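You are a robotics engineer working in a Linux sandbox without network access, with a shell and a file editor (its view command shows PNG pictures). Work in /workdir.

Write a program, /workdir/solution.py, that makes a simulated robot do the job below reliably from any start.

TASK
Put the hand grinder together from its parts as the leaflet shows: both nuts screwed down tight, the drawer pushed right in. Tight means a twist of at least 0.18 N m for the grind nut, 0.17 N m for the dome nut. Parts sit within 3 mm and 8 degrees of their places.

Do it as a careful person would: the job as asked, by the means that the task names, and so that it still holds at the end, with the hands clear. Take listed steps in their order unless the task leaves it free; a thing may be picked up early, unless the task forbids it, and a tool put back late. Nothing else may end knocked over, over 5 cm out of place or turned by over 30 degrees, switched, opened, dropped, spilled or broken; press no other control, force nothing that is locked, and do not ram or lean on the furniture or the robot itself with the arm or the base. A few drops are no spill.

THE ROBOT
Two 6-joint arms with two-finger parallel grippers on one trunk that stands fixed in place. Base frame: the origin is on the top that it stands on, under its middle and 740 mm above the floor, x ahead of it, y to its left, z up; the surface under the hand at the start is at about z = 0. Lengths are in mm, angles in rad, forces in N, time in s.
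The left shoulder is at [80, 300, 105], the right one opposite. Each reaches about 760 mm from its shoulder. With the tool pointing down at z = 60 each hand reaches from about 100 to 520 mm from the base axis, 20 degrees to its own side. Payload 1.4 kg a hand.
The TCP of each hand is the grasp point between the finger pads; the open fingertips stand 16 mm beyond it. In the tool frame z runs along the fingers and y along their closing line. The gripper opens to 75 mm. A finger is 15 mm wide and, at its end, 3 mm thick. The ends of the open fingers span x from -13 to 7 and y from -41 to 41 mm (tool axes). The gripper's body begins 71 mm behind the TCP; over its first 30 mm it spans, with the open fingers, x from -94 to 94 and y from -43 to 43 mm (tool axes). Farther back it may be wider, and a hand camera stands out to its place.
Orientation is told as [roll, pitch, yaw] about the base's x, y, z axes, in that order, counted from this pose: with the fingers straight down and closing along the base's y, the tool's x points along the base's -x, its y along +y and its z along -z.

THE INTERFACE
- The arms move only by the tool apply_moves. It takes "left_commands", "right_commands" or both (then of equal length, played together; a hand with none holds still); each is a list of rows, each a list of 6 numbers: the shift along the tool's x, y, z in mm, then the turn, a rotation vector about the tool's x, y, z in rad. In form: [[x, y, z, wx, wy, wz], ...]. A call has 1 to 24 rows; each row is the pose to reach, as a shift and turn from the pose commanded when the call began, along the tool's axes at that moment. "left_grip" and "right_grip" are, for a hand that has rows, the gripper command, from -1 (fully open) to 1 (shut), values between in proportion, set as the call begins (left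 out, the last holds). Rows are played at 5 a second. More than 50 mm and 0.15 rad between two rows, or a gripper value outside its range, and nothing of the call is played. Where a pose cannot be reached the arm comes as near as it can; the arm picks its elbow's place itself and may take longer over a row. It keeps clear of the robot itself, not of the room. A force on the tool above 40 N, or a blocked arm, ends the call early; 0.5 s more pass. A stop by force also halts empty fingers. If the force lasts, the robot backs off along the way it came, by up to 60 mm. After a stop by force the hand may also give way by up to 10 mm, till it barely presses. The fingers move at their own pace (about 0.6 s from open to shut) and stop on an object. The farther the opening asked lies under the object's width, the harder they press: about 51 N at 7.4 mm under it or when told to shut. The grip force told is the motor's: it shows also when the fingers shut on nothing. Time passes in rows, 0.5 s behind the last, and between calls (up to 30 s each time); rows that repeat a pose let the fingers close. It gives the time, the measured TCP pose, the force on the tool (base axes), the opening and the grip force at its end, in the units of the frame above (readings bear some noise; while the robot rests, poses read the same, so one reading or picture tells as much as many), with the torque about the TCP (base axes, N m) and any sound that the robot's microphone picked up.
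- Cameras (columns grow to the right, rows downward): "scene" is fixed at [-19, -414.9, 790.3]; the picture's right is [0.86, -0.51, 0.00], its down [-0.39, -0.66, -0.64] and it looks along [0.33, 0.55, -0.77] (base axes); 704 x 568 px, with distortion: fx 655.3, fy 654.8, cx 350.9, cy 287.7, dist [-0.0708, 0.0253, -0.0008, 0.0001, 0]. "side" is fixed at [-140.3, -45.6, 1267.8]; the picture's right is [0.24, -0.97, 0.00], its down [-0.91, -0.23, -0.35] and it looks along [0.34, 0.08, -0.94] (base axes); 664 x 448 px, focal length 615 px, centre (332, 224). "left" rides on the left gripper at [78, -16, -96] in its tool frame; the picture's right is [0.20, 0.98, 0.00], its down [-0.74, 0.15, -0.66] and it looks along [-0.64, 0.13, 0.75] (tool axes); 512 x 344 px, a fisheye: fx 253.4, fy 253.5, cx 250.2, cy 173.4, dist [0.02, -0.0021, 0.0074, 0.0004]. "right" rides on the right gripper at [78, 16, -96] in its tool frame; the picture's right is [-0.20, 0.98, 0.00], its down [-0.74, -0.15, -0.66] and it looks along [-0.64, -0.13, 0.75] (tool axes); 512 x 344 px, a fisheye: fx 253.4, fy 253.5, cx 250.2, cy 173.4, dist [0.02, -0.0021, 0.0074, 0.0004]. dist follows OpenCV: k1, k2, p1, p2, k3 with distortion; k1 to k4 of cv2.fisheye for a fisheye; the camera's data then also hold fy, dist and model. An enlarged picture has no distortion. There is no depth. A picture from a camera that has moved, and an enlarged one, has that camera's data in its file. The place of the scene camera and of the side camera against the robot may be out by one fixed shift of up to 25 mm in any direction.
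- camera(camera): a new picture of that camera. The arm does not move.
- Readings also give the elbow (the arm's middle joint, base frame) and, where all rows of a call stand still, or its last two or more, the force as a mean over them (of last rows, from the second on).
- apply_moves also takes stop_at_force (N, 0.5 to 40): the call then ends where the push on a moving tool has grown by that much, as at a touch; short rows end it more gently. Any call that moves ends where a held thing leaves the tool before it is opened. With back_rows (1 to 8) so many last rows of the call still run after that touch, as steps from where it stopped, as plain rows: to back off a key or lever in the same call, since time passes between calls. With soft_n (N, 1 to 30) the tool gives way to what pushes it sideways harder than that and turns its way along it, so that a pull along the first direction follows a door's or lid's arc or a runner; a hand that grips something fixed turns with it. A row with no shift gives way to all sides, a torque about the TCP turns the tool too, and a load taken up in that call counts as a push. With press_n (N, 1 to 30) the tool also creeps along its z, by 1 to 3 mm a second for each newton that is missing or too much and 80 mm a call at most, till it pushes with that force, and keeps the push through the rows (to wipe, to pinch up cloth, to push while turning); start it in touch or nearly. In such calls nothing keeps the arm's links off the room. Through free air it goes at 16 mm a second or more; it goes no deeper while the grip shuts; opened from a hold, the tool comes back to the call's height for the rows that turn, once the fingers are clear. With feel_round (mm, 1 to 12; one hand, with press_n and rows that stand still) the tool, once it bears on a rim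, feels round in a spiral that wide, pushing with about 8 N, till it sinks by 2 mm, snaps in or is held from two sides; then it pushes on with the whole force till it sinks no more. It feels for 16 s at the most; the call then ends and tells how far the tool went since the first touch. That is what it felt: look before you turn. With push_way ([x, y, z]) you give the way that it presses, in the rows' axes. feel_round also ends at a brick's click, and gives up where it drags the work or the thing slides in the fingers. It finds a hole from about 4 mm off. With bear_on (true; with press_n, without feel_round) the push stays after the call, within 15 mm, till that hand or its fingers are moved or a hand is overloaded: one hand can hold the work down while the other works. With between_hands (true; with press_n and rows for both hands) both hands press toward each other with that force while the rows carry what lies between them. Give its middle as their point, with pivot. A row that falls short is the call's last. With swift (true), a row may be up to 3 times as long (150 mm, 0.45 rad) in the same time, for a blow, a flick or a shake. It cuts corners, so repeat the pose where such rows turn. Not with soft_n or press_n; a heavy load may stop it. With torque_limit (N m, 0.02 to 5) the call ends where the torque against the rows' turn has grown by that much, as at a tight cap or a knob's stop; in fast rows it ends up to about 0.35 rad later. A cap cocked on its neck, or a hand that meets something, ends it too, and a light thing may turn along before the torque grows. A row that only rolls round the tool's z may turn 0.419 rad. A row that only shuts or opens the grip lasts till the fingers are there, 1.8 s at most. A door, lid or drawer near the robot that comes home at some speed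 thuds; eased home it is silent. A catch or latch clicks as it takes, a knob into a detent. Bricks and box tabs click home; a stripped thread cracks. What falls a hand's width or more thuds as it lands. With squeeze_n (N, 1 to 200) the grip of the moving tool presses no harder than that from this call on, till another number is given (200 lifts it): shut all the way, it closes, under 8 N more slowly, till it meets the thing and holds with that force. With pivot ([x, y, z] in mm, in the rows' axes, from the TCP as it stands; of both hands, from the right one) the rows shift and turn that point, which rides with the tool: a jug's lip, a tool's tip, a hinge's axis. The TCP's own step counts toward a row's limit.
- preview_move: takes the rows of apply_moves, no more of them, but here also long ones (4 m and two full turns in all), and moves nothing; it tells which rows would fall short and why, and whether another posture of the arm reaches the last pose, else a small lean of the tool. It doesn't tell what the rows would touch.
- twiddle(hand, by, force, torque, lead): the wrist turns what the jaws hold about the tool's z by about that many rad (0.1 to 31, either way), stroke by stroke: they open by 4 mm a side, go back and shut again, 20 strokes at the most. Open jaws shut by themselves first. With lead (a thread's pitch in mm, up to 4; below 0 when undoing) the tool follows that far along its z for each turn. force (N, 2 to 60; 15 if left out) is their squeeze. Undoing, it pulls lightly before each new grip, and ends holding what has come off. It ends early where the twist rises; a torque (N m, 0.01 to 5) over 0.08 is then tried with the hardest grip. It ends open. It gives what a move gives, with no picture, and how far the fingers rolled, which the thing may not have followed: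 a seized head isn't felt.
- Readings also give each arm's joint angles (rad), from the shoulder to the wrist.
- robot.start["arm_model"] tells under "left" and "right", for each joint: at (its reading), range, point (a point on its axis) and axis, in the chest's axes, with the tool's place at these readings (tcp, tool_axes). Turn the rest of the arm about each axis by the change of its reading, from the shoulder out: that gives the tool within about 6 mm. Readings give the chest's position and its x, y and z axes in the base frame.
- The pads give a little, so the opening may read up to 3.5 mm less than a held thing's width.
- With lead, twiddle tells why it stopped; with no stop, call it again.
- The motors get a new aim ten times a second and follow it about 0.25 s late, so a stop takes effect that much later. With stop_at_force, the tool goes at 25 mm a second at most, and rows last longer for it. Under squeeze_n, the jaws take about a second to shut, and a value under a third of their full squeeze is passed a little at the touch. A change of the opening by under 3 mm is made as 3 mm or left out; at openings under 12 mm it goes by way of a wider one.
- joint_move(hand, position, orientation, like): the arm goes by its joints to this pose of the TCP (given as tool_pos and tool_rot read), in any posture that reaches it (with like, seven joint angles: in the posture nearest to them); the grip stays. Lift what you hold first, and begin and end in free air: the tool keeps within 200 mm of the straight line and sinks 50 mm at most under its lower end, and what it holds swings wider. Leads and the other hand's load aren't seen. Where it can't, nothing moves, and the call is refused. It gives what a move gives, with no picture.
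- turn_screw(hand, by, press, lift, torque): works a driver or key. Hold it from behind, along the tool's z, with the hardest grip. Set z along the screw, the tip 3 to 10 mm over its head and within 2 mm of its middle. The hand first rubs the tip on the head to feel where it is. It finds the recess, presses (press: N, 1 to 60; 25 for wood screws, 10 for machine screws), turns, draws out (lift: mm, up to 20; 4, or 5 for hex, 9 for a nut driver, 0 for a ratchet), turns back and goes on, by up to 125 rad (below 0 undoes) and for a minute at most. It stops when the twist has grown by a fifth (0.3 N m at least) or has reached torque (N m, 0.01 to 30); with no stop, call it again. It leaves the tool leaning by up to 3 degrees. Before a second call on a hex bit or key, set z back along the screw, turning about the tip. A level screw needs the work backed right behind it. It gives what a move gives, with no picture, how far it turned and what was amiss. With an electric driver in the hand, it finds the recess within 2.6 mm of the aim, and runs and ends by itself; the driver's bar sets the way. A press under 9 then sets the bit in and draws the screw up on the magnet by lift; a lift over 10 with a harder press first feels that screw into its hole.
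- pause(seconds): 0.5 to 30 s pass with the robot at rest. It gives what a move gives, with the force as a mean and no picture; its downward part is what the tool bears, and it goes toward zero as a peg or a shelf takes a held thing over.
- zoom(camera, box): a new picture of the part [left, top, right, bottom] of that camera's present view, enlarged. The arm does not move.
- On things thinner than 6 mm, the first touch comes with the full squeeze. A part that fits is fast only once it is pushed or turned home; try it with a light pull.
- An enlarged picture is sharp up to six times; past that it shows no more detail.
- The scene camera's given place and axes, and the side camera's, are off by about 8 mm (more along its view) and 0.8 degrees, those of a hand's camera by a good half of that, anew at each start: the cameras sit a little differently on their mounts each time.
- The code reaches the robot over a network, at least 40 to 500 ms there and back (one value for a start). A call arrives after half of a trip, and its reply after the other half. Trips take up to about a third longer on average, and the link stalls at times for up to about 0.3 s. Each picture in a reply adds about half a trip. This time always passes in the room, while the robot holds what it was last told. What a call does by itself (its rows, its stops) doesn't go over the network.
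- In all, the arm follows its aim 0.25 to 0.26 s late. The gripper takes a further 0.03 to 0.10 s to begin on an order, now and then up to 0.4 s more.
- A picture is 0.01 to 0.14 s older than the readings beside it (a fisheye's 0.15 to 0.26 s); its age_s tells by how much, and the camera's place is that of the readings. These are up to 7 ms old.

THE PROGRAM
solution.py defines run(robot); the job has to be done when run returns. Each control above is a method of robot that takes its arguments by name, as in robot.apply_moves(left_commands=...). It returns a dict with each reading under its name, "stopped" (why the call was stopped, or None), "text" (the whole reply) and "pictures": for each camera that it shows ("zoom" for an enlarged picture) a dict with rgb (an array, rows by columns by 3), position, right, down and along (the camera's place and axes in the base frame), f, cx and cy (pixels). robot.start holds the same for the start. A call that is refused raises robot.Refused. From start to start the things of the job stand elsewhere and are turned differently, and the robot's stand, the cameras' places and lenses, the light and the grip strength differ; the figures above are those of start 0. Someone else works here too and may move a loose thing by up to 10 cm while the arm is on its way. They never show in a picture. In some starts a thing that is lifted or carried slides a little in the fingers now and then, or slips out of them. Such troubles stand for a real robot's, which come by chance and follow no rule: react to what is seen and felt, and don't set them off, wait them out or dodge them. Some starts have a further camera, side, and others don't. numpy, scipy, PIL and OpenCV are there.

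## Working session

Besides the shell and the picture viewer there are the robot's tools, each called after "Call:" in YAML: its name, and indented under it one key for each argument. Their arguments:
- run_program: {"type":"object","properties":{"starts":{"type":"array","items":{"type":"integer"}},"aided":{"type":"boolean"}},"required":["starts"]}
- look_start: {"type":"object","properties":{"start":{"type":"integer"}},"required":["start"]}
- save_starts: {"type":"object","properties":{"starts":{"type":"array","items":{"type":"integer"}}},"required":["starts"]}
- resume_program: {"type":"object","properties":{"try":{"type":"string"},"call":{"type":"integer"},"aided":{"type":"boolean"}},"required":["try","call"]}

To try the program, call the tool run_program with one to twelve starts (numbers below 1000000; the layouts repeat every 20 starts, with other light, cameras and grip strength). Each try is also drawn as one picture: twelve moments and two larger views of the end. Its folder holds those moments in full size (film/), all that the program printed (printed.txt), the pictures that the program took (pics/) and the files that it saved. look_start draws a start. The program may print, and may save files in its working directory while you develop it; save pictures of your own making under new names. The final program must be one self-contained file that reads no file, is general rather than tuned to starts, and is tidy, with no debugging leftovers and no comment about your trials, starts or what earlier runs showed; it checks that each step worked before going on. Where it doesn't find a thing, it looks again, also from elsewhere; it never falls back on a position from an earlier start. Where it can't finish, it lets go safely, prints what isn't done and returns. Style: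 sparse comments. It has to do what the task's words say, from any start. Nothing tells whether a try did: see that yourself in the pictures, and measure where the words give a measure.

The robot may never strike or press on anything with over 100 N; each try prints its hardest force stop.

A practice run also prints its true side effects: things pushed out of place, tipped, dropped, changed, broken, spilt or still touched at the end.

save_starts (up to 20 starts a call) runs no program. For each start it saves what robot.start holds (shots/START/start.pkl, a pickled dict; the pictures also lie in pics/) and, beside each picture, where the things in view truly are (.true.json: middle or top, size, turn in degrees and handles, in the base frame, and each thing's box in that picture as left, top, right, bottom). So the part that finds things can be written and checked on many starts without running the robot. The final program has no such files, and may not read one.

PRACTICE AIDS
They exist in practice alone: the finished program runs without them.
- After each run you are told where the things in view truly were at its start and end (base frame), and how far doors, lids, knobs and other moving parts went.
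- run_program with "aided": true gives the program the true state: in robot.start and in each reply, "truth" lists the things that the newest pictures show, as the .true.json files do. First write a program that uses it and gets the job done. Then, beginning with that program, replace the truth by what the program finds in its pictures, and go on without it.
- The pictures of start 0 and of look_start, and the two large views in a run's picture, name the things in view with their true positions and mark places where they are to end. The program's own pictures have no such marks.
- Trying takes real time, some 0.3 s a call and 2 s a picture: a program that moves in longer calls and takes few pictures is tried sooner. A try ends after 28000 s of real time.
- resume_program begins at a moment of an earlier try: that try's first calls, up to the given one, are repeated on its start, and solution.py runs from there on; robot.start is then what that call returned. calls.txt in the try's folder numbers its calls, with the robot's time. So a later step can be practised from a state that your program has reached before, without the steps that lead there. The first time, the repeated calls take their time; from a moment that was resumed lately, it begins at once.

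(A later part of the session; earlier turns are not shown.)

```bash
cd /workdir && cat src/core.py src/shapes.py
```

```text
import collections
import contextlib
import copy
import itertools
import cv2
import numpy as np
from scipy.spatial.transform import Rotation

# ---------------------------------------------------------------- geometry

X, Y, Z = np.eye(3)
SAME = np.eye(4)
DOWN = np.diag([-1., 1, -1, 1])


def first(pair):
    return pair[0]


def norm(v):
    return np.linalg.norm(v, axis=-1)


def unit(v):
    return v / (norm(v)[..., None] + 1e-12)


def wrap(angle, period=2 * np.pi):
    return (angle + period / 2) % period - period / 2


def shift(v):
    v = np.asarray(v, float)
    T = np.tile(SAME, v.shape[:-1] + (1, 1))
    T[..., :3, 3] = v
    return T


def spin(axis, angle):
    angle = np.asarray(angle, float)[..., None, None]
    K = np.zeros((4, 4))
    K[:3, :3] = np.cross(np.eye(3), axis)
    return SAME + np.sin(angle) * K + (1 - np.cos(angle)) * (K @ K)


def inv(T):
    back = np.tile(SAME, T.shape[:-2] + (1, 1))
    back[..., :3, :3] = np.swapaxes(T[..., :3, :3], -1, -2)
    back[..., :3, 3:] = -back[..., :3, :3] @ T[..., :3, 3:]
    return back


def apply(T, points):
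    """Points through one pose, or an (n, 3) array of them through a stack of poses."""
    origin = T[:3, 3] if T.ndim == 2 else T[..., None, :3, 3]
    return np.asarray(points, float) @ np.swapaxes(T[..., :3, :3], -1, -2) + origin


def nudge(T, centre, step):
    """Move T by step[:3] and turn it about centre by the rotation vector step[3:]."""
    return shift(centre + step[:3]) @ spin(unit(step[3:]), norm(step[3:])) @ shift(-centre) @ T


def step_between(A, B, point=np.zeros(3)):
    """The nudge that takes A to B, about a point given in their own frame."""
    return np.r_[apply(B, point) - apply(A, point), Rotation.from_matrix(B[:3, :3] @ A[:3, :3].T).as_rotvec()]


def heading(v):
    return np.arctan2(v[..., 1], v[..., 0])


def slant(v):
    return np.arccos(np.clip(v[..., 2], -1, 1))


def pointing(yaw, tilt):
    """A tool whose fingers lean by tilt towards yaw, the camera trailing."""
    return spin(Z, yaw) @ spin(Y, -np.asarray(tilt)) @ DOWN


# ---------------------------------------------------------------- kinematics

SIDES = {"left": 1, "right": -1}
LOWEST = np.array([-2.5, -1.535, .48, -1.535, -1.535, -2.059])
HIGHEST = np.array([2.5, 2.059, 3.054, 1.535, 1.535, 2.059])
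AXES = (Z, Y, Y, Y, X, Z)
LINKS = np.array([(20, 0, 105), (0, 0, 264), (-60, 0, 245), (0, 0, 74.06), (0, 0, 0), (44, 0, 166.3)])


def arm_base(hand):
    return np.array([60., 300 * SIDES[hand], 0])


def link_frames(hand, q):
    """The frames at the base, shoulder, elbow, wrist joints and tool."""
    frames = [shift(arm_base(hand) + 0 * q[..., :3])]
    for i, (axis, link) in enumerate(zip(AXES, LINKS)):
        frames.append(frames[-1] @ spin(axis, q[..., i]) @ shift(link))
    return frames


def solve_joints(hand, T):
    """Joint angles for tool poses; nan where out of reach."""
    wrist = T[..., :3, 3] - T[..., :3, :3] @ LINKS[5] - arm_base(hand)
    swing = heading(wrist)
    M = spin(Z, -swing) @ T
    pitch = np.arctan2(M[..., 0, 2], M[..., 2, 2]) % (2 * np.pi)
    out = norm(wrist[..., :2]) - LINKS[0, 0] - LINKS[3, 2] * np.sin(pitch)
    high = wrist[..., 2] - LINKS[0, 2] - LINKS[3, 2] * np.cos(pitch)
    upper, fore = norm(LINKS[1:3])
    cosine = (out**2 + high**2 - upper**2 - fore**2) / (2 * upper * fore)
    bend = np.arccos(np.where(np.abs(cosine) < .985, cosine, np.nan))
    shoulder = np.arctan2(out, high) - np.arctan2(fore * np.sin(bend), upper + fore * np.cos(bend))
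    elbow = bend + np.arctan2(-LINKS[2, 0], LINKS[2, 2])
    lean, roll = np.arcsin(np.clip(-M[..., 1, 2], -1, 1)), np.arctan2(M[..., 1, 0], M[..., 1, 1])
    return np.stack([swing, shoulder, elbow, pitch - shoulder - elbow, lean, roll], -1)


def joint_room(q):
    return np.nan_to_num(np.minimum(q - LOWEST, HIGHEST - q).min(-1), nan=-9)


def read_tool(reply, hand):
    roll, pitch, yaw = reply[hand + "_tool_rot"]
    return shift(reply[hand + "_tool_pos"]) @ spin(Z, yaw) @ spin(Y, pitch) @ spin(X, roll) @ DOWN


def say(*items):
    print(*(np.round(x, 2) if isinstance(x, (float, np.floating, np.ndarray)) else x for x in items), flush=True)


TRACES = []


def trace(*items):
    for hook in TRACES:
        hook(*items)
from core import *

# ---------------------------------------------------------------- shapes


class Piece:
    """A simple solid: a grid of surface points, an inside test and a hull (frame, half sizes, radius)."""

    def moved(self, T):
        twin = copy.copy(self)
        twin.back, twin.grid, twin.hull = self.back @ inv(T), apply(T, self.grid), (T @ self.hull[0], self.hull[1])
        return twin


class Turned(Piece):
    """A solid of revolution from its (radius, height) outline."""

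    def __init__(self, outline, frame=SAME):
        outline = np.array(outline, float)
        self.back, self.low = inv(frame), outline[:, 1].min() - 1
        cells = np.round((outline - [0, self.low]) * 4).astype(np.int32)
        raster = np.zeros((cells[:, 1].max() + 6, cells[:, 0].max() + 6), np.uint8)
        self.raster = cv2.erode(cv2.fillPoly(raster, [cells], 1), np.ones((3, 3), np.uint8))
        around = np.arange(48) * 2 * np.pi / 48
        r, z = outline.T[:, :, None]
        self.grid = apply(frame, np.dstack([r * np.cos(around), r * np.sin(around), z + 0 * around]))
        self.hull = frame @ shift(Z * (z.max() + z.min()) / 2), np.array([0, 0, np.ptp(z) / 2, r.max()])

    def holds(self, points):
        p = apply(self.back, points)
        col = np.minimum(norm(p[..., :2]) * 4 + .5, self.raster.shape[1] - 1).astype(int)
        row = np.clip((p[..., 2] - self.low) * 4 + .5, 0, self.raster.shape[0] - 1).astype(int)
        return self.raster[row, col] > 0


class Loft(Piece):
    """A solid through rectangles (x0, x1, y0, y1, z) of rising z."""

    def __init__(self, rows, frame=SAME):
        self.rows, self.back = np.array(rows, float), inv(frame)
        grid = self.rows[:, [[1, 3, 4], [0, 3, 4], [0, 2, 4], [1, 2, 4]]]
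        self.grid = apply(frame, np.vstack([0 * grid[:1] + grid[0].mean(0), grid, 0 * grid[:1] + grid[-1].mean(0)]))
        low, high = grid.min((0, 1)), grid.max((0, 1))
        self.hull = frame @ shift((low + high) / 2), np.r_[(high - low) / 2, 0]

    def holds(self, points):
        x, y, z = np.moveaxis(apply(self.back, points), -1, 0)
        levels = self.rows[:, 4]
        x0, x1, y0, y1 = (np.interp(z, levels, side) if np.ptp(side) else side[0] for side in self.rows.T[:4])
        return (x > x0 + .3) & (x < x1 - .3) & (y > y0 + .3) & (y < y1 - .3) & (z > levels[0] + .3) & (z < levels[-1] - .3)


def block(x0, x1, y0, y1, z0, z1, frame=SAME):
    return Loft([(x0, x1, y0, y1, z0), (x0, x1, y0, y1, z1)], frame)


def tube(bore, radius, z0, z1, inner=.8, outer=.8):
    return Turned([(bore + inner, z0), (radius - outer, z0), (radius, z0 + outer), (radius, z1 - outer),
                   (radius - outer, z1), (bore + inner, z1), (bore, z1 - inner), (bore, z0 + inner)])


def grid_edges(v):
    """Rows of start, end and the normals of the two faces that meet there."""
    beside, above = np.roll(v, -1, 1), np.roll(v, -1, 0)
    normal = unit(np.cross(np.roll(above, -1, 1) - v, above - beside))
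    rings = np.dstack([v, beside, normal, np.roll(normal, 1, 0)])
    sides = np.dstack([v, above, normal, np.roll(normal, 1, 1)])
    e = np.vstack([rings.reshape(-1, 12), sides.reshape(-1, 12)])
    bent = np.abs(e[:, 6:9] - e[:, 9:]).max(1) > 1e-4
    return e[bent & (norm(e[:, :3] - e[:, 3:6]) > .05) & (norm(e[:, 6:9]) > .5) & (norm(e[:, 9:]) > .5)]


class Shape:
    def __init__(self, pieces):
        self.pieces = pieces
        edges = np.vstack([grid_edges(piece.grid) for piece in pieces])
        count = np.ceil(norm(edges[:, 3:6] - edges[:, :3]) / 5).astype(int)
        index = np.concatenate([np.arange(n) for n in count])[:, None]
        edges = np.repeat(edges, count, 0)
        self.span = (edges[:, 3:6] - edges[:, :3]) / np.repeat(count, count)[:, None]
        self.start = edges[:, :3] + index * self.span
        self.faces = edges[:, 6:].reshape(-1, 2, 3)
        self.sharp = self.faces.prod(1).sum(1) < .8
        self.middle = (self.start.min(0) + self.start.max(0)) / 2
        self.radius = norm(self.start - self.middle).max()


def screened(pieces, points, eye):
    """Which points lie behind any of the pieces, seen from the eye."""
    hidden = np.zeros(len(points), bool)
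    if not len(points):
        return hidden
    ray, frames, sizes = unit(eye - points), *(np.array(column) for column in zip(*(piece.hull for piece in pieces)))
    half = (sizes[:, :3] + sizes[:, 3:] * [1, 1, 0])[:, None]
    p, d = (points - frames[:, None, :3, 3]) @ frames[:, :3, :3], ray @ frames[:, :3, :3] + 1e-9
    a, b = (-half - p) / d, (half - p) / d
    near, far = np.maximum(np.minimum(a, b).max(2), .6), np.minimum(np.maximum(a, b).min(2), norm(eye - points))
    for k in np.flatnonzero((near < far).any(1)):
        i = np.flatnonzero((near[k] < far[k]) & ~hidden)
        depth = near[k, i, None] + (far - near)[k, i, None] * np.linspace(.01, .99, 20)
        hidden[i] = pieces[k].holds(points[i, None] + ray[i, None] * depth[..., None]).any(1)
    return hidden


SHAFT_TOP = 166
BOARD = np.array([250, 140, 10])
BODY = [
    block(-63, 63, -56, 63, 3, 14), block(-52, -30.3, -52, 52, 13.9, 50.1), block(30.3, 52, -52, 52, 13.9, 50.1),
    block(-52, 52, 42, 52, 13.9, 50.1), block(-56.7, 56.7, -52, 56.7, 50, 63.5), block(-40, 40, -40, 40, 0, 4),
    Turned([(22.5, 63.4), (29, 63.4), (29, 70.5), (27.8, 71.7), (23.7, 71.7), (22.5, 70.5)]),
    Turned([(0, 60), (3.9, 60), (3.9, SHAFT_TOP - 1), (2.9, SHAFT_TOP), (0, SHAFT_TOP)]),
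    *(Turned([(0, 62.5), (3, 62.5), (3, 64.1), (0, 64.6)], shift((x, y, 0))) for x in (-44, 44) for y in (-42.3, 42.3))]
DRAWER_FRONT = block(-36, 36, -7.2, 0, 0, 40.3)
PIECES = {
    "body": BODY,
    "cone burr": [Turned([(5.27, 0), (14.2, 0), (14.4, 10.2), (9.1, 22), (5.27, 22), (4.27, 21), (4.27, 1)])],
    "ring burr": [tube(15.1, 21.75, 0, 20, 1.2, 1.1)],
    "hopper": [
        Turned([(23.7, 0), (28.3, 0), (28.3, 12.1), (32.1, 15.5), (43.6, 37.8), (43.6, 38.2), (40.5, 38.2), (23.7, 15.5)]),
        block(-40, 40, -4.83, 4.83, 32.45, 36.65), tube(5.3, 10, 30.6, 52, .7, .9)],
    "grind nut": [tube(4.27, 14.8, 0, 10, .85, .85)],
    "lock ring": [tube(4.33, 10, 0, 10)],
    "crank": [
        tube(4.07, 11.4, 0, 11.8, .6), block(9, 91.5, -5.8, 5.8, .57, 3.3),
        Turned([(0, 3), (5, 3), (6.8, 12), (11.56, 21.7), (11.9, 28.5), (10.8, 32.1), (5, 35.5), (0, 36)], shift(X * 84))],
    "dome nut": [Turned([
        (5, 0), (11.1, 0), (11.85, .8), (11.85, 12.3),
        *((11.2 * np.cos(a), 11.7 + 8.3 * np.sin(a)) for a in np.linspace(0, np.pi / 2, 8)), (0, 13), (4.2, 13), (4.2, .8)])],
    "drawer": [
        block(-29.1, -25.6, 0, 88.4, 0, 32.9), block(25.6, 29.1, 0, 88.4, 0, 32.9), block(-29.1, 29.1, 84.9, 88.4, 0, 32.9),
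        block(-29.1, 29.1, 0, 88.4, 0, 4), DRAWER_FRONT,
        Turned([(0, 0), (4, 0), (4, 11.8), (8.7, 12.9), (8.7, 19.9), (7.7, 21), (0, 21)], shift((0, -7.2, 21.5)) @ spin(X, np.pi / 2))],
    "board": [block(-BOARD[0], BOARD[0], -BOARD[1], BOARD[1], 0, BOARD[2])],
    "leaflet": [block(-210, 210, 0, 3, 0, 297, spin(X, -.47))],
}
PARTS = list(PIECES)[:-2]
TRUNK = Turned([(0, 0), (55, 0), (55, 60), (30, 60), (30, 500), (0, 500)])
TURRET = Turned([(0, 0), (46, 0), (46, 140), (0, 140)])
# a finger's cross-sections: x0, x1, inner and outer face beyond the opening, z
FINGER = np.array([(-62, 7.8, 3.2, 28, -63), (-59.8, 7.6, 3.2, 22.7, -47.3), (-28, 7.3, .8, 7.45, -10.6), (-4.6, 7, 0, 2.8, 16)])


def finger_pieces(width, sections=FINGER):
    return [Loft([(x0, x1, *sorted(side * (width / 2 + np.array(faces))), z) for x0, x1, *faces, z in sections]) for side in (-1, 1)]


def arm_pieces(hand, frames, width):
    tool, aside = frames[6], -16 * SIDES[hand]
    return [piece.moved(tool) for piece in finger_pieces(width)] + [
        block(-94, 15, -60, 60, -101, -70, tool), block(-80, -8, -38, 38, -166, -100, tool),
        block(-38, 38, -45, 45, -74, 38, frames[4]), block(-35, 35, -38, 38, -245, 35, frames[3]),
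        block(-35, 100, -45, 45, -290, -200, frames[3]), block(-42, 42, -42, 42, -300, 0, frames[2]),
        TURRET.moved(frames[0]), block(-38, 38, -102, 102, 0, 12, frames[0]),
        block(15, 100, aside - 22, aside + 22, -120, -78, tool)]


def hand_balls(hand, width):
    """Rows of x, y, z, radius that cover the hand, the fingers first."""
    balls = []
    for z, count in ((14.6, 2), (6, 3), (-10, 3), (-29, 3), (-47, 3), (-60, 3)):
        x0, x1, inner, outer = (np.interp(z, FINGER[:, 4], column) for column in FINGER.T[:4])
        r = (outer - inner) / 2
        balls += [(x, side * (width / 2 + inner + r), z, r) for x in np.linspace(x0 + r, x1 - r, count) for side in (-1, 1)]
    balls += [(x, y, -88, 19) for x in (-77, -52, -27, -2) for y in (-42, -14, 14, 42)]
    balls += [(x, -.2 * x * SIDES[hand], -100, r) for x, r in ((25, 16), (50, 16), (80, 26))]
    return np.array(balls + [(-44, 0, -130, 42), (-44, 0, -166, 42)])


def hull_distance(points, frame, size):
    """Signed distance to a box or upright cylinder: half sizes and radius."""
    d = np.abs((points - frame[:3, 3]) @ frame[:3, :3]) - size[:3]
    flat = norm(np.maximum(d[..., :2], 0)) + np.minimum(d[..., :2].max(-1), 0) - size[3]
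    return np.hypot(np.maximum(flat, 0), np.maximum(d[..., 2], 0)) + np.minimum(np.maximum(flat, d[..., 2]), 0)


def rod_distance(points, a, b):
    along = (b - a)[..., None, :]
    p = points - a[..., None, :]
    return norm(p - along * np.clip((p * along).sum(-1) / (along**2).sum(-1), 0, 1)[..., None])
```

```bash
cd /workdir && cat src/world.py; cat dev/rp.py dev/stub dev/lg build.py
```

```text
from vision import *

# ---------------------------------------------------------------- what is known

DEG = np.pi / 180
FOUND = .42
LEVEL = np.array([1, 1, 0, 0, 0, 1])


class Trouble(Exception):
    """A step could not be done."""


def spreads(mm, degrees):
    return np.r_[np.broadcast_to(mm, 3), np.broadcast_to(degrees, 3) * DEG]


def twist(step, centre=np.zeros(3)):
    return nudge(SAME, centre, step)


class World:
    """The places of things and the errors of arms and cameras, kept in one Kalman filter."""

    WANDER = spreads(1, .25)
    surprise = 0.  # dev

    def __init__(self, robot):
        self.robot, self.lenses = robot, robot.start["pictures"]
        self.state, self.doubt, self.slots = np.zeros(0), np.zeros((0, 0)), {}
        self.shapes = {name: Shape(pieces) for name, pieces in PIECES.items()}
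        self.anchors, self.holders, self.joints, self.widths, self.mounts = {}, {}, {}, {}, {}
        for name, picture in self.lenses.items():
            self.mounts[name] = camera_pose(picture)
        for hand in SIDES:
            self.mounts[hand] = inv(read_tool(robot.start, hand)) @ self.mounts[hand]
        self.reset_errors()
        self.note(robot.start)

    def reset_errors(self):
        for name in self.lenses:
            self.reset((name, "camera"), spreads(3, .5) if name in SIDES else spreads(18, .7))
        for hand in SIDES:
            self.reset((hand, "joints"), np.array([1, 1, 1.2, 2.8, 1.6, 1.6]) * DEG)
            self.reset((hand, "base"), spreads([9, 6, 6], [.5, 1, .1]))
            self.reset((hand, "tool"), spreads(2, .3))
            self.reset((hand, "wander"), self.WANDER)

    def reset(self, key, spread):
        if key not in self.slots:
            self.slots[key] = np.arange(6) + len(self.state)
            self.state, self.doubt = np.pad(self.state, (0, 6)), np.pad(self.doubt, (0, 6))
        i = self.slots[key]
        self.state[i] = self.doubt[i] = self.doubt[:, i] = 0
        self.doubt[i, i] = spread**2

    def loosen(self, key, spread):
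        self.doubt[self.slots[key], self.slots[key]] += spread**2

    def value(self, key):
        return self.state[self.slots[key]]

    def put(self, name, T, spread, holder=None):
        self.anchors[name], self.holders[name] = inv(self.carrier(holder)) @ T, holder
        self.reset(name, spread)

    def forget(self, name):
        self.anchors.pop(name, None)

    def note(self, reply):
        self.reply = reply
        for hand in SIDES:
            self.widths[hand] = reply[hand + "_width"]
            self.note_tool(hand, read_tool(reply, hand))

    def note_tool(self, hand, reading):
        """A hand's unexplained error is forgotten as it moves."""
        q = solve_joints(hand, reading)
        if np.isnan(q).any():
            raise Trouble(f"the {hand} arm is stretched out")
        kept = np.exp(-max(norm(q - self.joints.get(hand, q)) - .004, 0) / .6)
        i = self.slots[hand, "wander"]
        self.state[i] *= kept
        self.doubt[i] *= kept
        self.doubt[:, i] *= kept
        self.loosen((hand, "wander"), self.WANDER * np.sqrt(1 - kept**2))
        self.joints[hand] = q

    def arm_errors(self, hand):
        return twist(self.value((hand, "base")), arm_base(hand)), twist(self.value((hand, "tool")) + self.value((hand, "wander")))

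    def frames(self, hand, q):
        base, tool = self.arm_errors(hand)
        frames = [base @ frame for frame in link_frames(hand, q + self.value((hand, "joints")))]
        return frames[:-1] + [frames[-1] @ tool]

    def joints_for(self, hand, T):
        base, tool = self.arm_errors(hand)
        return solve_joints(hand, inv(base) @ T @ inv(tool)) - self.value((hand, "joints"))

    def tool(self, hand):
        return self.frames(hand, self.joints[hand])[-1]

    def camera(self, name):
        T = self.mounts[name] @ twist(self.value((name, "camera")))
        return self.tool(name) @ T if name in SIDES else T

    def carrier(self, holder):
        return self.tool(holder) if holder in SIDES else self.pose(holder) if holder else SAME

    def pose(self, name):
        T = self.carrier(self.holders[name]) @ self.anchors[name]
        return nudge(T, apply(T, self.shapes[name].middle), self.value(name))

    def middle(self, name):
        return apply(self.pose(name), self.shapes[name].middle)

    def pieces(self, name, T):
        return [piece.moved(T) for piece in self.shapes[name].pieces]

    def solids(self, without=()):
        """All that stands about, by name, as pieces in the base frame."""
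        found = {hand: arm_pieces(hand, self.frames(hand, self.joints[hand]), self.widths[hand]) for hand in SIDES}
        found.update({name: self.pieces(name, self.pose(name)) for name in self.anchors}, trunk=[TRUNK])
        return {name: pieces for name, pieces in found.items() if name not in without}

    def screen(self, camera, without=()):
        """A test of which points the camera cannot see."""
        solids = self.solids({"board", *without})
        if camera in solids:
            solids[camera].pop()
        if "fingers" in without:
            del solids[self.holders["fingers"]][:2]
        pieces = sum(solids.values(), [])
        return lambda points, eye: screened(pieces, points, eye)

    def picture(self, camera, target=None, reach=None):
        """A new picture, enlarged on a target if one is given; None if that is out of view."""
        if target is None:
            picture = self.robot.camera(camera=camera)["pictures"][camera]
        else:
            lens, c = self.lenses[camera], apply(inv(self.camera(camera)), target)
            size, uv = np.array(lens["rgb"].shape[1::-1]), to_pixels(lens, c)
            half = max(lens["f"] * np.arctan(1.15 * reach / norm(c)), size[1] / 10)
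            box = np.clip([uv - half, uv + half], 0, size).astype(int)
            if c[2] < 0 or (box[1] - box[0]).min() < half:
                return None
            picture = self.robot.zoom(camera=camera, box=box.ravel().tolist())["pictures"]["zoom"]
        if camera in SIDES:
            self.note_tool(camera, camera_pose(picture) @ inv(self.mounts[camera]))
        return picture

    def sensitivity(self, viewer, name):
        """How a thing seems to move, from a camera or another thing, with each entry of the state."""
        frame = self.camera if viewer in self.mounts else self.pose
        T, middle, placed = self.pose(name), self.shapes[name].middle, frame(viewer)
        J = np.zeros((6, len(self.state)))
        for key, slot in self.slots.items():
            if key in (name, viewer, self.holders[name]) or key[0] in (viewer, self.holders[name]):
                for i in slot:
                    self.state[i] += 1e-4
                    J[:, i] = step_between(T, placed @ inv(frame(viewer)) @ self.pose(name), middle) / 1e-4
                    self.state[i] -= 1e-4
        return J

    def leeway(self, viewer, name):
        J = self.sensitivity(viewer, name)
        return J @ self.doubt @ J.T

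    def uncertainty(self, name, viewer):
        return np.sqrt(np.linalg.eigvalsh(self.leeway(viewer, name)[:3, :3])[-1])

    def absorb(self, J, news, noise):
        gain = self.doubt @ J.T @ np.linalg.inv(J @ self.doubt @ J.T + noise)
        self.state += gain @ news
        self.doubt -= gain @ J @ self.doubt
        self.doubt = (self.doubt + self.doubt.T) / 2

    def update(self, camera, name, T, information, focus, breadth, whole):
        """Take in that a camera saw a thing, or a part of it, at T. False if that is not to be believed."""
        J, shape = self.sensitivity(camera, name), self.shapes[name]
        sight = focus - self.camera(camera)[:3, 3]
        noise = np.diag(spreads(.1 + norm(sight) / 2000, .1 + 12 / shape.radius) ** 2)
        noise[:3, :3] += np.outer(sight, sight) * (.004 + .15 / breadth) ** 2
        noise += np.linalg.inv(information + np.diag(spreads(100, 300) ** -2))
        news = step_between(self.pose(name), T, shape.middle)

        def surprise():
            return news @ np.linalg.solve(J @ self.doubt @ J.T + noise, news)

        self.surprise = surprise()  # dev
        if surprise() > 30:
            if name in PARTS and whole and camera in SIDES and self.holders[name] in (None, "body", camera):
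                self.loosen(name, np.abs(news) * (LEVEL if name == "body" else 1))
            elif name in ("body", "board"):
                self.loosen((camera, "wander" if camera in SIDES else "camera"), spreads(norm(news[:3]) / 2, .3))
        if surprise() > 40:
            say("rejected", camera, name, news, self.surprise)
            return False
        self.absorb(J, news, noise)
        return True

    def beyond_board(self, points):
        return (np.abs(apply(inv(self.pose("board")), points)[..., :2]) - BOARD[:2]).max(-1)

    def drop(self, name, T, margin=-2):
        """How far a thing at T is above the board or the table."""
        points = apply(T, self.shapes[name].start)
        return (points[:, 2] - BOARD[2] * (self.beyond_board(points) < margin)).min()

    def laid(self, name, T):
        return shift(-Z * self.drop(name, T)) @ T

    def rest(self, name):
        """Take in that a thing lies on something, and lies flat, as far as it seems to."""
        T, slot = self.pose(name), self.slots[name]
        turn = np.cross(T[:3, 2], Z * np.sign(T[2, 2]))
        flat = norm(turn) < min(7 * DEG, 3.5 / self.shapes[name].radius + 2 * DEG)
        level = nudge(T, self.middle(name), np.r_[0, 0, 0, turn * flat])
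        near, far = sorted((self.drop(name, level, margin) for margin in (-8, 5)), key=abs)
        slack = 3 * np.sqrt(self.doubt[slot[2], slot[2]]) + 1
        rows = np.flatnonzero([0, 0, abs(near) < slack and (abs(far - near) < 1 or abs(far) > slack), flat, flat])
        noise = np.diag(spreads(.4 if flat else 1.5, .2)[rows] ** 2)
        self.absorb(np.eye(len(self.state))[slot[rows]], np.r_[0, 0, -near, turn][rows], noise)

    def measure(self, camera, picture, name, focus=None, reach=None, least=FOUND):
        """Fit a thing near where it is expected and take the result in. Gives the fit's score."""
        if picture is None:
            return 0.
        shape, prior, leeway = self.shapes[name], self.pose(name), self.leeway(camera, name)
        placed, screen = self.camera(camera), self.screen(camera, [name])
        span = 3 * np.sqrt(np.linalg.eigvalsh(leeway[:3, :3])[-1]) + 2
        doubt = 3 * leeway + np.diag(spreads(1, 1) ** 2)
        focus, reach, whole = apply(prior, shape.middle) if focus is None else focus, reach or shape.radius, focus is None
        view = View(picture, placed, focus, reach + span, 160, screen)
        vague = min(reach, shape.radius) * np.sqrt(np.trace(leeway[3:, 3:])) * view.scale > 1.5
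        steps = [np.zeros(6), *np.random.default_rng(0).multivariate_normal(np.zeros(6), 2 * leeway, 30 * vague)]
        guesses = sorted((view.match(shape, nudge(prior, self.middle(name), step), span) for step in steps), key=first)
        T = max((view.fit(shape, T, prior, doubt, (3, 1.5)) for _, T in guesses[-4:]), key=first)[1]
        size = int(np.clip(2.2 * reach * picture["f"] / norm(focus - placed[:3, 3]), 120, 240 + 2 * reach))
        view = View(picture, placed, apply(T @ inv(prior), focus), 1.1 * reach + 1, min(size, 440), screen)
        score, T, information = view.fit(shape, T, prior, doubt)
        trace(camera, name, view, shape, T, score)
        if score < least:
            return score
        breadth = np.sqrt(2 * np.linalg.eigvalsh(np.cov(view.samples(shape, T)[1].T))[0] + 1) / view.scale
        return score * self.update(camera, name, T, information, focus, breadth, whole)

    def look(self, camera, name, least=FOUND):
        """Measure a thing in a picture of its own."""
        picture = self.picture(camera, self.middle(name), self.shapes[name].radius + 3 * self.uncertainty(name, camera) + 3)
        return self.measure(camera, picture, name, least=least)

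    def measure_fingers(self, camera, picture, hand):
        """Tie a camera to the fingers that its picture shows."""
        self.shapes["fingers"] = shape = Shape(finger_pieces(self.widths[hand], FINGER[1:]))
        shape.span[shape.start[:, 2] < -46] = 0
        self.put("fingers", self.tool(hand), spreads(.1, .05) if camera == hand else spreads(.5, 1), hand)
        score = self.measure(camera, picture, "fingers")
        self.forget("fingers")
        return score
from aided import *
import job,json,glob
from job import *
def ck(run,k):
    d=glob.glob(f'/workdir/runs/{run}*')[0];J,n,_=pickle.load(open(f'{d}/ck{k}.pkl','rb'));J.world.shapes.update(SH);return J
def pic(run,call):
    d=glob.glob(f'/workdir/runs/{run}*')[0];C=[int(l.split()[0]) for l in open(d+'/calls.txt') if l.split()[3] in('zoom','camera')]
    F=[f for f in sorted(glob.glob(d+'/pics/*.json'),key=lambda f:int(f.split('/')[-1].split('_')[0])) if '/000_' not in f]
    f=F[C.index(call)-len(C)];P=json.load(open(f));P['rgb']=cv2.imread(f[:-4]+'png')[...,::-1].copy();return P
#!/bin/bash
# dev/stub [RUN N [STOP]] : point solution.py at the dev wrapper
a="";[ -n "$1" ] && [ "$1" != - ] && a=",'/workdir/$(ls -d runs/$1*)/ck$2.pkl'";[ -n "$3" ] && a="$a,stop=$3"
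printf "import sys;sys.path.insert(0,'/workdir/dev')\nimport live\ndef run(robot): live.quiet(robot$a)\n" > /workdir/solution.py
#!/bin/bash
# dev/lg RUN [FROM_STEP [TO_STEP]]
sed 's/  */ /g; s/\[ /[/g; s/ \]/]/g' /workdir/runs/$1*/log.txt | cut -c1-150 | awk -v a="step ${2:-x} " -v b="step ${3:-99} " 'BEGIN{p=(a=="step x ")} index($0,a){p=1} index($0,b){p=0} p'
"""Joins src/*.py into one solution.py without the debugging aids."""
import ast,re,sys
out=[]
for m in 'core shapes vision world arms survey planner job'.split():
    s=open(f'/workdir/src/{m}.py').read();L=s.split('\n');cut=set()
    for n in ast.walk(ast.parse(s)):
        call=lambda n:isinstance(n,ast.Expr) and isinstance(n.value,ast.Call) and getattr(n.value.func,'id','') in('say','trace')
        if call(n) or (isinstance(n,ast.If) and not n.orelse and all(map(call,n.body))) or (isinstance(n,ast.FunctionDef) and n.name in('say','trace')) or (isinstance(n,ast.ImportFrom) and n.names[0].name=='*'):
            cut|=set(range(n.lineno-1,n.end_lineno))
    L=[l for i,l in enumerate(L) if i not in cut and not l.endswith('# dev') and not l.startswith('TRACES')]
    out.append('\n'.join(L).strip('\n'))
s=re.sub(r'\n{4,}','\n\n\n','\n\n\n'.join(out))+'\n';ast.parse(s)
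assert not re.search(r'(?<![.a-z])(say|trace|TRACES)\b',s)
open(sys.argv[1] if sys.argv[1:] else '/workdir/solution.py','w').write(s);print(s.count('\n'),'lines')
```

```bash
cd /workdir && for s in 66 70 60; do echo == $s; dev/lg 039_start$s 0 1 | grep -v '^body' | head -24; done
```

```text
== 66
#### step 0 turn_body () call 27 cpu 58
turn costs [inf inf inf inf inf inf inf 4.07 inf 3.14 3.79 3.16 3.27 3.09 3.28 3.03 3.21 3.06 3.13 3.39 3.23 3.72 3.57 3.9]
shoves [3.86 inf 6.88 6.77 5.45 5.04 4.91 3.9]
lag [0.08 1.42 1.36 -0. -0. 0.]
shove left -2.09 [-1.46 -24.64 0.01 0. -0. -0.6] [-0.08 -1.21 0. -0. -0. -0.]
turn costs [inf inf inf inf inf inf inf 4.06 inf 3.14 3.79 3.15 3.27 3.09 3.28 3.03 3.21 3.06 3.13 3.39 3.23 3.72 3.57 3.9]
shoves [3.86 inf 6.88 6.78 5.45 5.05 4.93 3.91]
lag [1.24 1.29 2.28 -0. -0. 0.01]
shove left -2.09 [-1.53 -24.63 0.02 0. -0. -0.6] [-0.09 -1.29 0.02 -0. -0. -0.]
turn costs [inf inf inf inf inf inf inf 4.06 inf 3.14 3.79 3.15 3.28 3.09 3.28 3.03 3.22 3.06 3.14 3.39 3.24 3.72 3.57 3.9]
shoves [3.87 inf 6.9 6.8 5.46 5.06 4.92 3.9]
lag [0.69 1.07 0.97 0. -0.01 0.01]
shove left -2.09 [-1.59 -24.63 0.02 0. -0. -0.6] [-0.04 -1.2 0.02 0. -0. -0.]
turn costs [inf inf inf inf inf inf inf 4.05 inf 3.14 3.8 3.15 3.27 3.09 3.28 3.03 3.21 3.06 3.14 3.39 3.24 3.72 3.57 3.9]
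shoves [3.88 inf 6.92 6.82 5.48 5.08 4.93 3.89]
lag [-0.01 1.48 1.35 0. -0.01 0.01]
shove left -2.09 [-1.65 -24.63 0.02 0. -0. -0.6] [-0.06 -1.23 0.02 0. -0. -0.]
turn costs [inf inf inf inf inf inf inf 4.05 inf 3.14 3.8 3.15 3.27 3.09 3.28 3.03 3.21 3.06 3.14 3.39 3.24 3.72 3.57 3.9]
shoves [3.89 inf 6.93 6.84 5.5 5.1 4.93 3.88]
lag [40.2 -1.91 13.85 0.02 -0.14 -0.04]
shove right -2.09 [-24.63 1.68 -0.03 0. 0. -0.6] [-3.11 -2.05 -0.03 0. 0. -0.04]
turn costs [inf inf inf inf inf inf inf 3.81 inf 3.14 inf 3.13 3.28 3.07 3.3 3.01 3.23 3.1 3.16 3.42 3.21 3.81 3.55 3.88]
shoves [3.67 inf 6.56 6.53 5.3 5.15 5.18 3.95]
lag [0.27 1.5 1.33 -0. -0.01 0.01]
== 70
#### step 0 turn_body () call 28 cpu 58
turn costs [inf inf inf inf 3.71 inf 3.15 inf 3.01 inf 2.94 inf 2.86 inf 3.13 inf 3.1 inf 3.44 3.69 3.59 3.4 3.53 3.48]
shoves [3.64 3.71 2.66 2.58 3.17 inf 2.68 inf]
lag [0.22 -1.95 4.91 -0. -0.01 -0.01]
shove right 1.57 [17.45 17.45 0.02 -0. -0. 0.6] [0.77 0.9 0.01 -0. -0. 0.]
turn costs [inf inf inf inf 3.73 inf 3.18 inf 3.02 inf 2.94 inf 2.86 inf 3.13 inf 3.09 inf 3.44 3.68 3.59 3.39 3.53 3.48]
shoves [3.62 3.67 2.65 2.54 3.2 inf 2.69 inf]
lag [-0.7 -1.54 4.83 -0. -0.01 -0.01]
shove right 1.57 [17.43 17.48 0.01 -0. -0. 0.6] [0.69 1.14 0. -0. 0. 0.]
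turn costs [inf inf inf inf 3.74 inf 3.19 inf 3.02 inf 2.94 inf 2.86 inf 3.13 inf 3.09 inf 3.44 3.67 3.59 3.39 3.53 3.48]
shoves [3.62 3.67 2.64 2.53 3.21 inf 2.71 inf]
lag [0.51 -1.06 4.01 -0. -0.01 -0.01]
shove right 1.57 [17.38 17.53 -0. -0. 0. 0.6] [0.62 0.98 -0.01 -0. 0. 0.]
turn costs [inf inf inf inf 3.74 inf 3.2 inf 3.02 inf 2.95 inf 2.86 inf 3.13 inf 3.09 inf 3.44 3.68 3.59 3.39 3.53 3.48]
shoves [3.62 3.67 2.64 2.52 3.21 inf 2.71 inf]
lag [-0.29 -1.41 3.63 -0. -0.01 -0.01]
shove right 1.57 [17.34 17.56 -0.01 0. 0. 0.6] [0.57 0.96 -0.02 0. 0. 0.]
turn costs [inf inf inf inf 3.74 inf 3.2 inf 3.02 inf 2.95 inf 2.86 inf 3.13 inf 3.09 inf 3.44 3.68 3.59 3.39 3.53 3.47]
shoves [3.62 3.66 2.64 2.52 3.22 inf 2.72 inf]
lag [-0.05 -1.34 2.97 -0. -0. -0.01]
shove right 1.57 [17.31 17.6 -0.02 0. 0. 0.6] [0.62 0.96 -0.02 0. 0. 0.]
turn costs [inf inf inf inf 3.75 inf 3.2 inf 3.02 inf 2.95 inf 2.86 inf 3.13 inf 3.09 inf 3.44 3.68 3.59 3.39 3.53 3.47]
shoves [3.62 3.66 2.64 2.52 3.23 inf 2.73 inf]
lag [0.2 -0.5 3.06 -0. -0. -0.01]
== 60
#### step 0 turn_body () call 41 cpu 72
turn costs [inf inf inf inf 3. inf 2.86 inf 2.8 inf 2.73 inf 2.66 inf 2.92 3.95 3.25 3.67 3.52 3.62 3.46 3.56 3.39 3.49]
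shoves [5.29 5.27 4.6 4.47 4.35 4.11 2.59 4.69]
lag [38.86 43.6 3.9 0.13 -0.12 0.15]
shove left 1.57 [-16.43 -18.42 -0. -0. 0. 0.6] [-13.25 -3.04 0. 0. 0. 0.2]
turn costs [inf inf 3.12 inf 2.75 inf 2.71 inf 2.64 inf 2.56 inf 2.75 inf 3.09 5.05 3.63 3.7 3.39 3.76 3.32 3.7 3.29 3.63]
shoves [4.26 4.22 3.8 3.47 3.92 3.25 2.17 4.44]
lag [39.69 55.1 3.07 0.17 -0.12 0.18]
shove left 1.31 [-12.55 -21.25 0.01 0. 0. 0.6] [-11.62 -6.14 0.01 0. 0. 0.18]
turn costs [2.39]
Done: the body turned to where it can be worked on
```

```bash
cd /workdir && echo == 69; dev/lg 039_start69 1 | head -30; echo == 48;  dev/lg 039_start48 11 | head -70
```

```text
== 69
#### step 1 fit ('cone burr',) call 27 cpu 56
grip cone burr left 1.13 0.42 1.13 phi 40.0 tilt 13.13 29.0
inspect cone burr 0.71 0.76 True 0.4
low look 0.7 3.91 [-0.38 0.08 -0.33 -0.01 -0.04 -0.06]
at grip [0.09 0.03 -0.64 0. 0. -0.]
width 27.3
in hand left 0.76 1.31 [-1.36 0.13 5.55] 25.85
Trying again: there is no place for the cone burr
in hand left 0.76 0.55 [-1.27 0.2 5.37] 25.88
Trying again: there is no place for the cone burr
in hand left 0.76 0.7 [-1.16 0.16 5.23] 25.91
Trying again: there is no place for the cone burr
in hand left 0.76 0.42 [-1.12 0.17 5.16] 25.85
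Trying again: there is no place for the cone burr
in hand left 0.75 0.11 [-1.06 0.19 5.06] 25.87
Trying again: there is no place for the cone burr
in hand left 0.76 0.99 [-1.01 0.15 4.97] 25.89
Trying again: there is no place for the cone burr
in hand left 0.74 0.36 [-0.97 0.17 4.93] 25.88
Trying again: there is no place for the cone burr
in hand left 0.76 1.02 [-0.93 0.16 4.87] 25.9
Trying again: there is no place for the cone burr
in hand left 0.75 0.16 [-0.93 0.15 4.87] 25.85
Trying again: there is no place for the cone burr
in hand left 0.74 0.06 [-0.91 0.17 4.85] 25.86
Trying again: there is no place for the cone burr
Stopped, as it did not work in several tries. Not done: the cone burr fitted; the ring burr fitted; the hopper fitted; the grind nut fitted; the grind
== 48
#### step 11 fit ('drawer',) call 416 cpu 117
grip drawer right 1.43 0.4 1.43 phi 40.0 tilt 39.91 58.2
inspect drawer 0.39 0.53 True 6.76
low look 0.65 7.3 [-1.67 -0. 0.29 0.03 0. -0.01]
at grip [0.72 0.31 0.33 0. -0. 0.]
width 57.8
in hand right 0.62 2.81 [7.44 -0.16 10.59] 2.53
body left 0.7 4.38
body left 0.72 1.92
sight left [0. 1.92 0.75 0.96 0.54 17.9] [-4.18 -102.66 -3.7] 3.63
sight right [0.57 4.7 0.64 28.65] [-5.57 -102.56 -1.32] 0.97
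sight scene [0. 28.65 0.75 7.09 0. 7.09] [-5.86 -102.47 -1.29] 0.96
sight side [0. 7.09 0.75 3.66 0. 3.66] [-5.67 -102.49 -1.31] 0.95
sight left [0. 3.66 0.72 2.21 0. 2.21] [-1.28 -93.64 1.67] 1.2
sight right [0.51 6.51 0.64 4.] [-1.25 -93.88 0.85] 1.14
sight scene [0. 4. 0.64 5.59 0. 5.59] [-1.32 -93.88 0.85] 1.14
sight side [0. 5.59 0.74 1.62 0.3 1.62] [-1.29 -93.88 0.85] 1.14
peck [0. 0.] 79.4 [78.18 2.5 0.01 0.]
lowered [51.54 2.6 0.01 0.]
seat drawer left [0.65 0.65] [52.69 3.95 6.62 -1.52] 1.69
seat drawer right [0.54 0.39] [52.71 3.96 6.63 -1.51] 1.69
seat drawer scene [0.6 0.] [52.71 3.96 6.63 -1.51] 1.69
seat drawer side [0.59 0.24] [52.71 3.97 6.63 -1.5] 1.69
Done: the drawer fitted
#### step 12 push_drawer () call 463 cpu 126
body right 0.71 4.25
pushed [-58.36 -0.21 -5.72 0.02 0.26 -0.15] [-24.2, 5.1, 22.4]
seat drawer right [0.65 0.19] [-0. 3.96 6.62 -1.5] 3.5
seat drawer left [0.43 0.54] [2.66 16.47 8.06 6.21] 2.36
seat drawer scene [0.62 0.18] [2.43 16.43 8.06 6.23] 2.33
seat drawer side [0.77 0.12] [2.48 16.48 8.06 6.27] 2.32
Trying again: the drawer cannot be gripped
Trying again: the drawer cannot be gripped
Trying again: the drawer cannot be gripped
Trying again: the drawer cannot be gripped
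Trying again: the drawer cannot be gripped
Trying again: the drawer cannot be gripped
Trying again: the drawer cannot be gripped
Trying again: the drawer cannot be gripped
Trying again: the drawer cannot be gripped
Stopped, as it did not work in several tries. Not done: the drawer pushed in
```

```bash
cd /workdir && ls runs/039_start48 | head -30; ls runs/039_start48/film; ls runs/039_start48/pics | tail -30; tail -45 runs/039_start48/calls.txt | cut -c1-140; cat dev/mont.py
```

```text
calls.txt
ck0.pkl
ck1.pkl
ck10.pkl
ck11.pkl
ck12.pkl
ck2.pkl
ck3.pkl
ck4.pkl
ck5.pkl
ck6.pkl
ck7.pkl
ck8.pkl
ck9.pkl
film
film.png
log.txt
pics
printed.txt
solution.py
tr
00_0s.png
01_31s.png
02_88s.png
03_130s.png
04_183s.png
05_263s.png
06_337s.png
07_477s.png
08_668s.png
09_831s.png
10_977s.png
11_1137s.png
489_zoom.json
489_zoom.png
490_zoom.json
490_zoom.png
498_zoom.json
498_zoom.png
499_zoom.json
499_zoom.png
500_zoom.json
500_zoom.png
501_zoom.json
501_zoom.png
512_zoom.json
512_zoom.png
513_zoom.json
513_zoom.png
514_zoom.json
514_zoom.png
516_zoom.json
516_zoom.png
519_zoom.json
519_zoom.png
525_zoom.json
525_zoom.png
526_zoom.json
526_zoom.png
527_zoom.json
527_zoom.png
528_zoom.json
528_zoom.png
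450 1067.7 s apply_moves
451 1068.9 s apply_moves
452 1070.1 s apply_moves
453 1071.3 s apply_moves
454 1072.7 s apply_moves
455 1075.0 s apply_moves
456 1076.8 s apply_moves
457 1078.3 s apply_moves
458 1080.1 s apply_moves
459 1081.5 s apply_moves
460 1082.0 s zoom
461 1082.9 s zoom
462 1083.7 s zoom
463 1084.5 s zoom
464 1089.8 s apply_moves
465 1094.4 s apply_moves
466 1094.8 s zoom
467 1096.7 s apply_moves
468 1099.5 s apply_moves
469 1102.6 s apply_moves
470 1104.0 s apply_moves
471 1105.4 s apply_moves
472 1105.7 s zoom
473 1106.6 s zoom
474 1107.4 s zoom
475 1108.1 s zoom
476 1110.1 s apply_moves
477 1111.2 s apply_moves
478 1112.8 s apply_moves
479 1113.8 s apply_moves
480 1115.5 s apply_moves
481 1116.5 s apply_moves
482 1118.1 s apply_moves
483 1119.1 s apply_moves
484 1120.7 s apply_moves
485 1121.8 s apply_moves
486 1123.3 s apply_moves
487 1124.4 s apply_moves
488 1126.0 s apply_moves
489 1127.0 s apply_moves
490 1128.6 s apply_moves
491 1129.6 s apply_moves
492 1131.2 s apply_moves
493 1132.2 s apply_moves
494 1137.0 s apply_moves
import sys
from PIL import Image, ImageDraw
def mont(files,out,cols=3,scale=1.0):
    ims=[Image.open(f).convert('RGB') if isinstance(f,str) else Image.fromarray(f) for f in files]
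    ims=[i.resize((int(i.width*scale),int(i.height*scale)),Image.LANCZOS) for i in ims]
    w=max(i.width for i in ims);h=max(i.height for i in ims)
    W=Image.new('RGB',(w*min(cols,len(ims)),h*((len(ims)+cols-1)//cols)))
    for j,(im,f) in enumerate(zip(ims,files)):
        ImageDraw.Draw(im).text((3,3),f.split('/')[-1][:-4] if isinstance(f,str) else str(j),fill=(0,255,0))
        W.paste(im,((j%cols)*w,(j//cols)*h))
    W.save(out)
if __name__=='__main__':
    mont(sys.argv[3:],'/workdir/pics/m.png',int(sys.argv[1]),float(sys.argv[2]))
```

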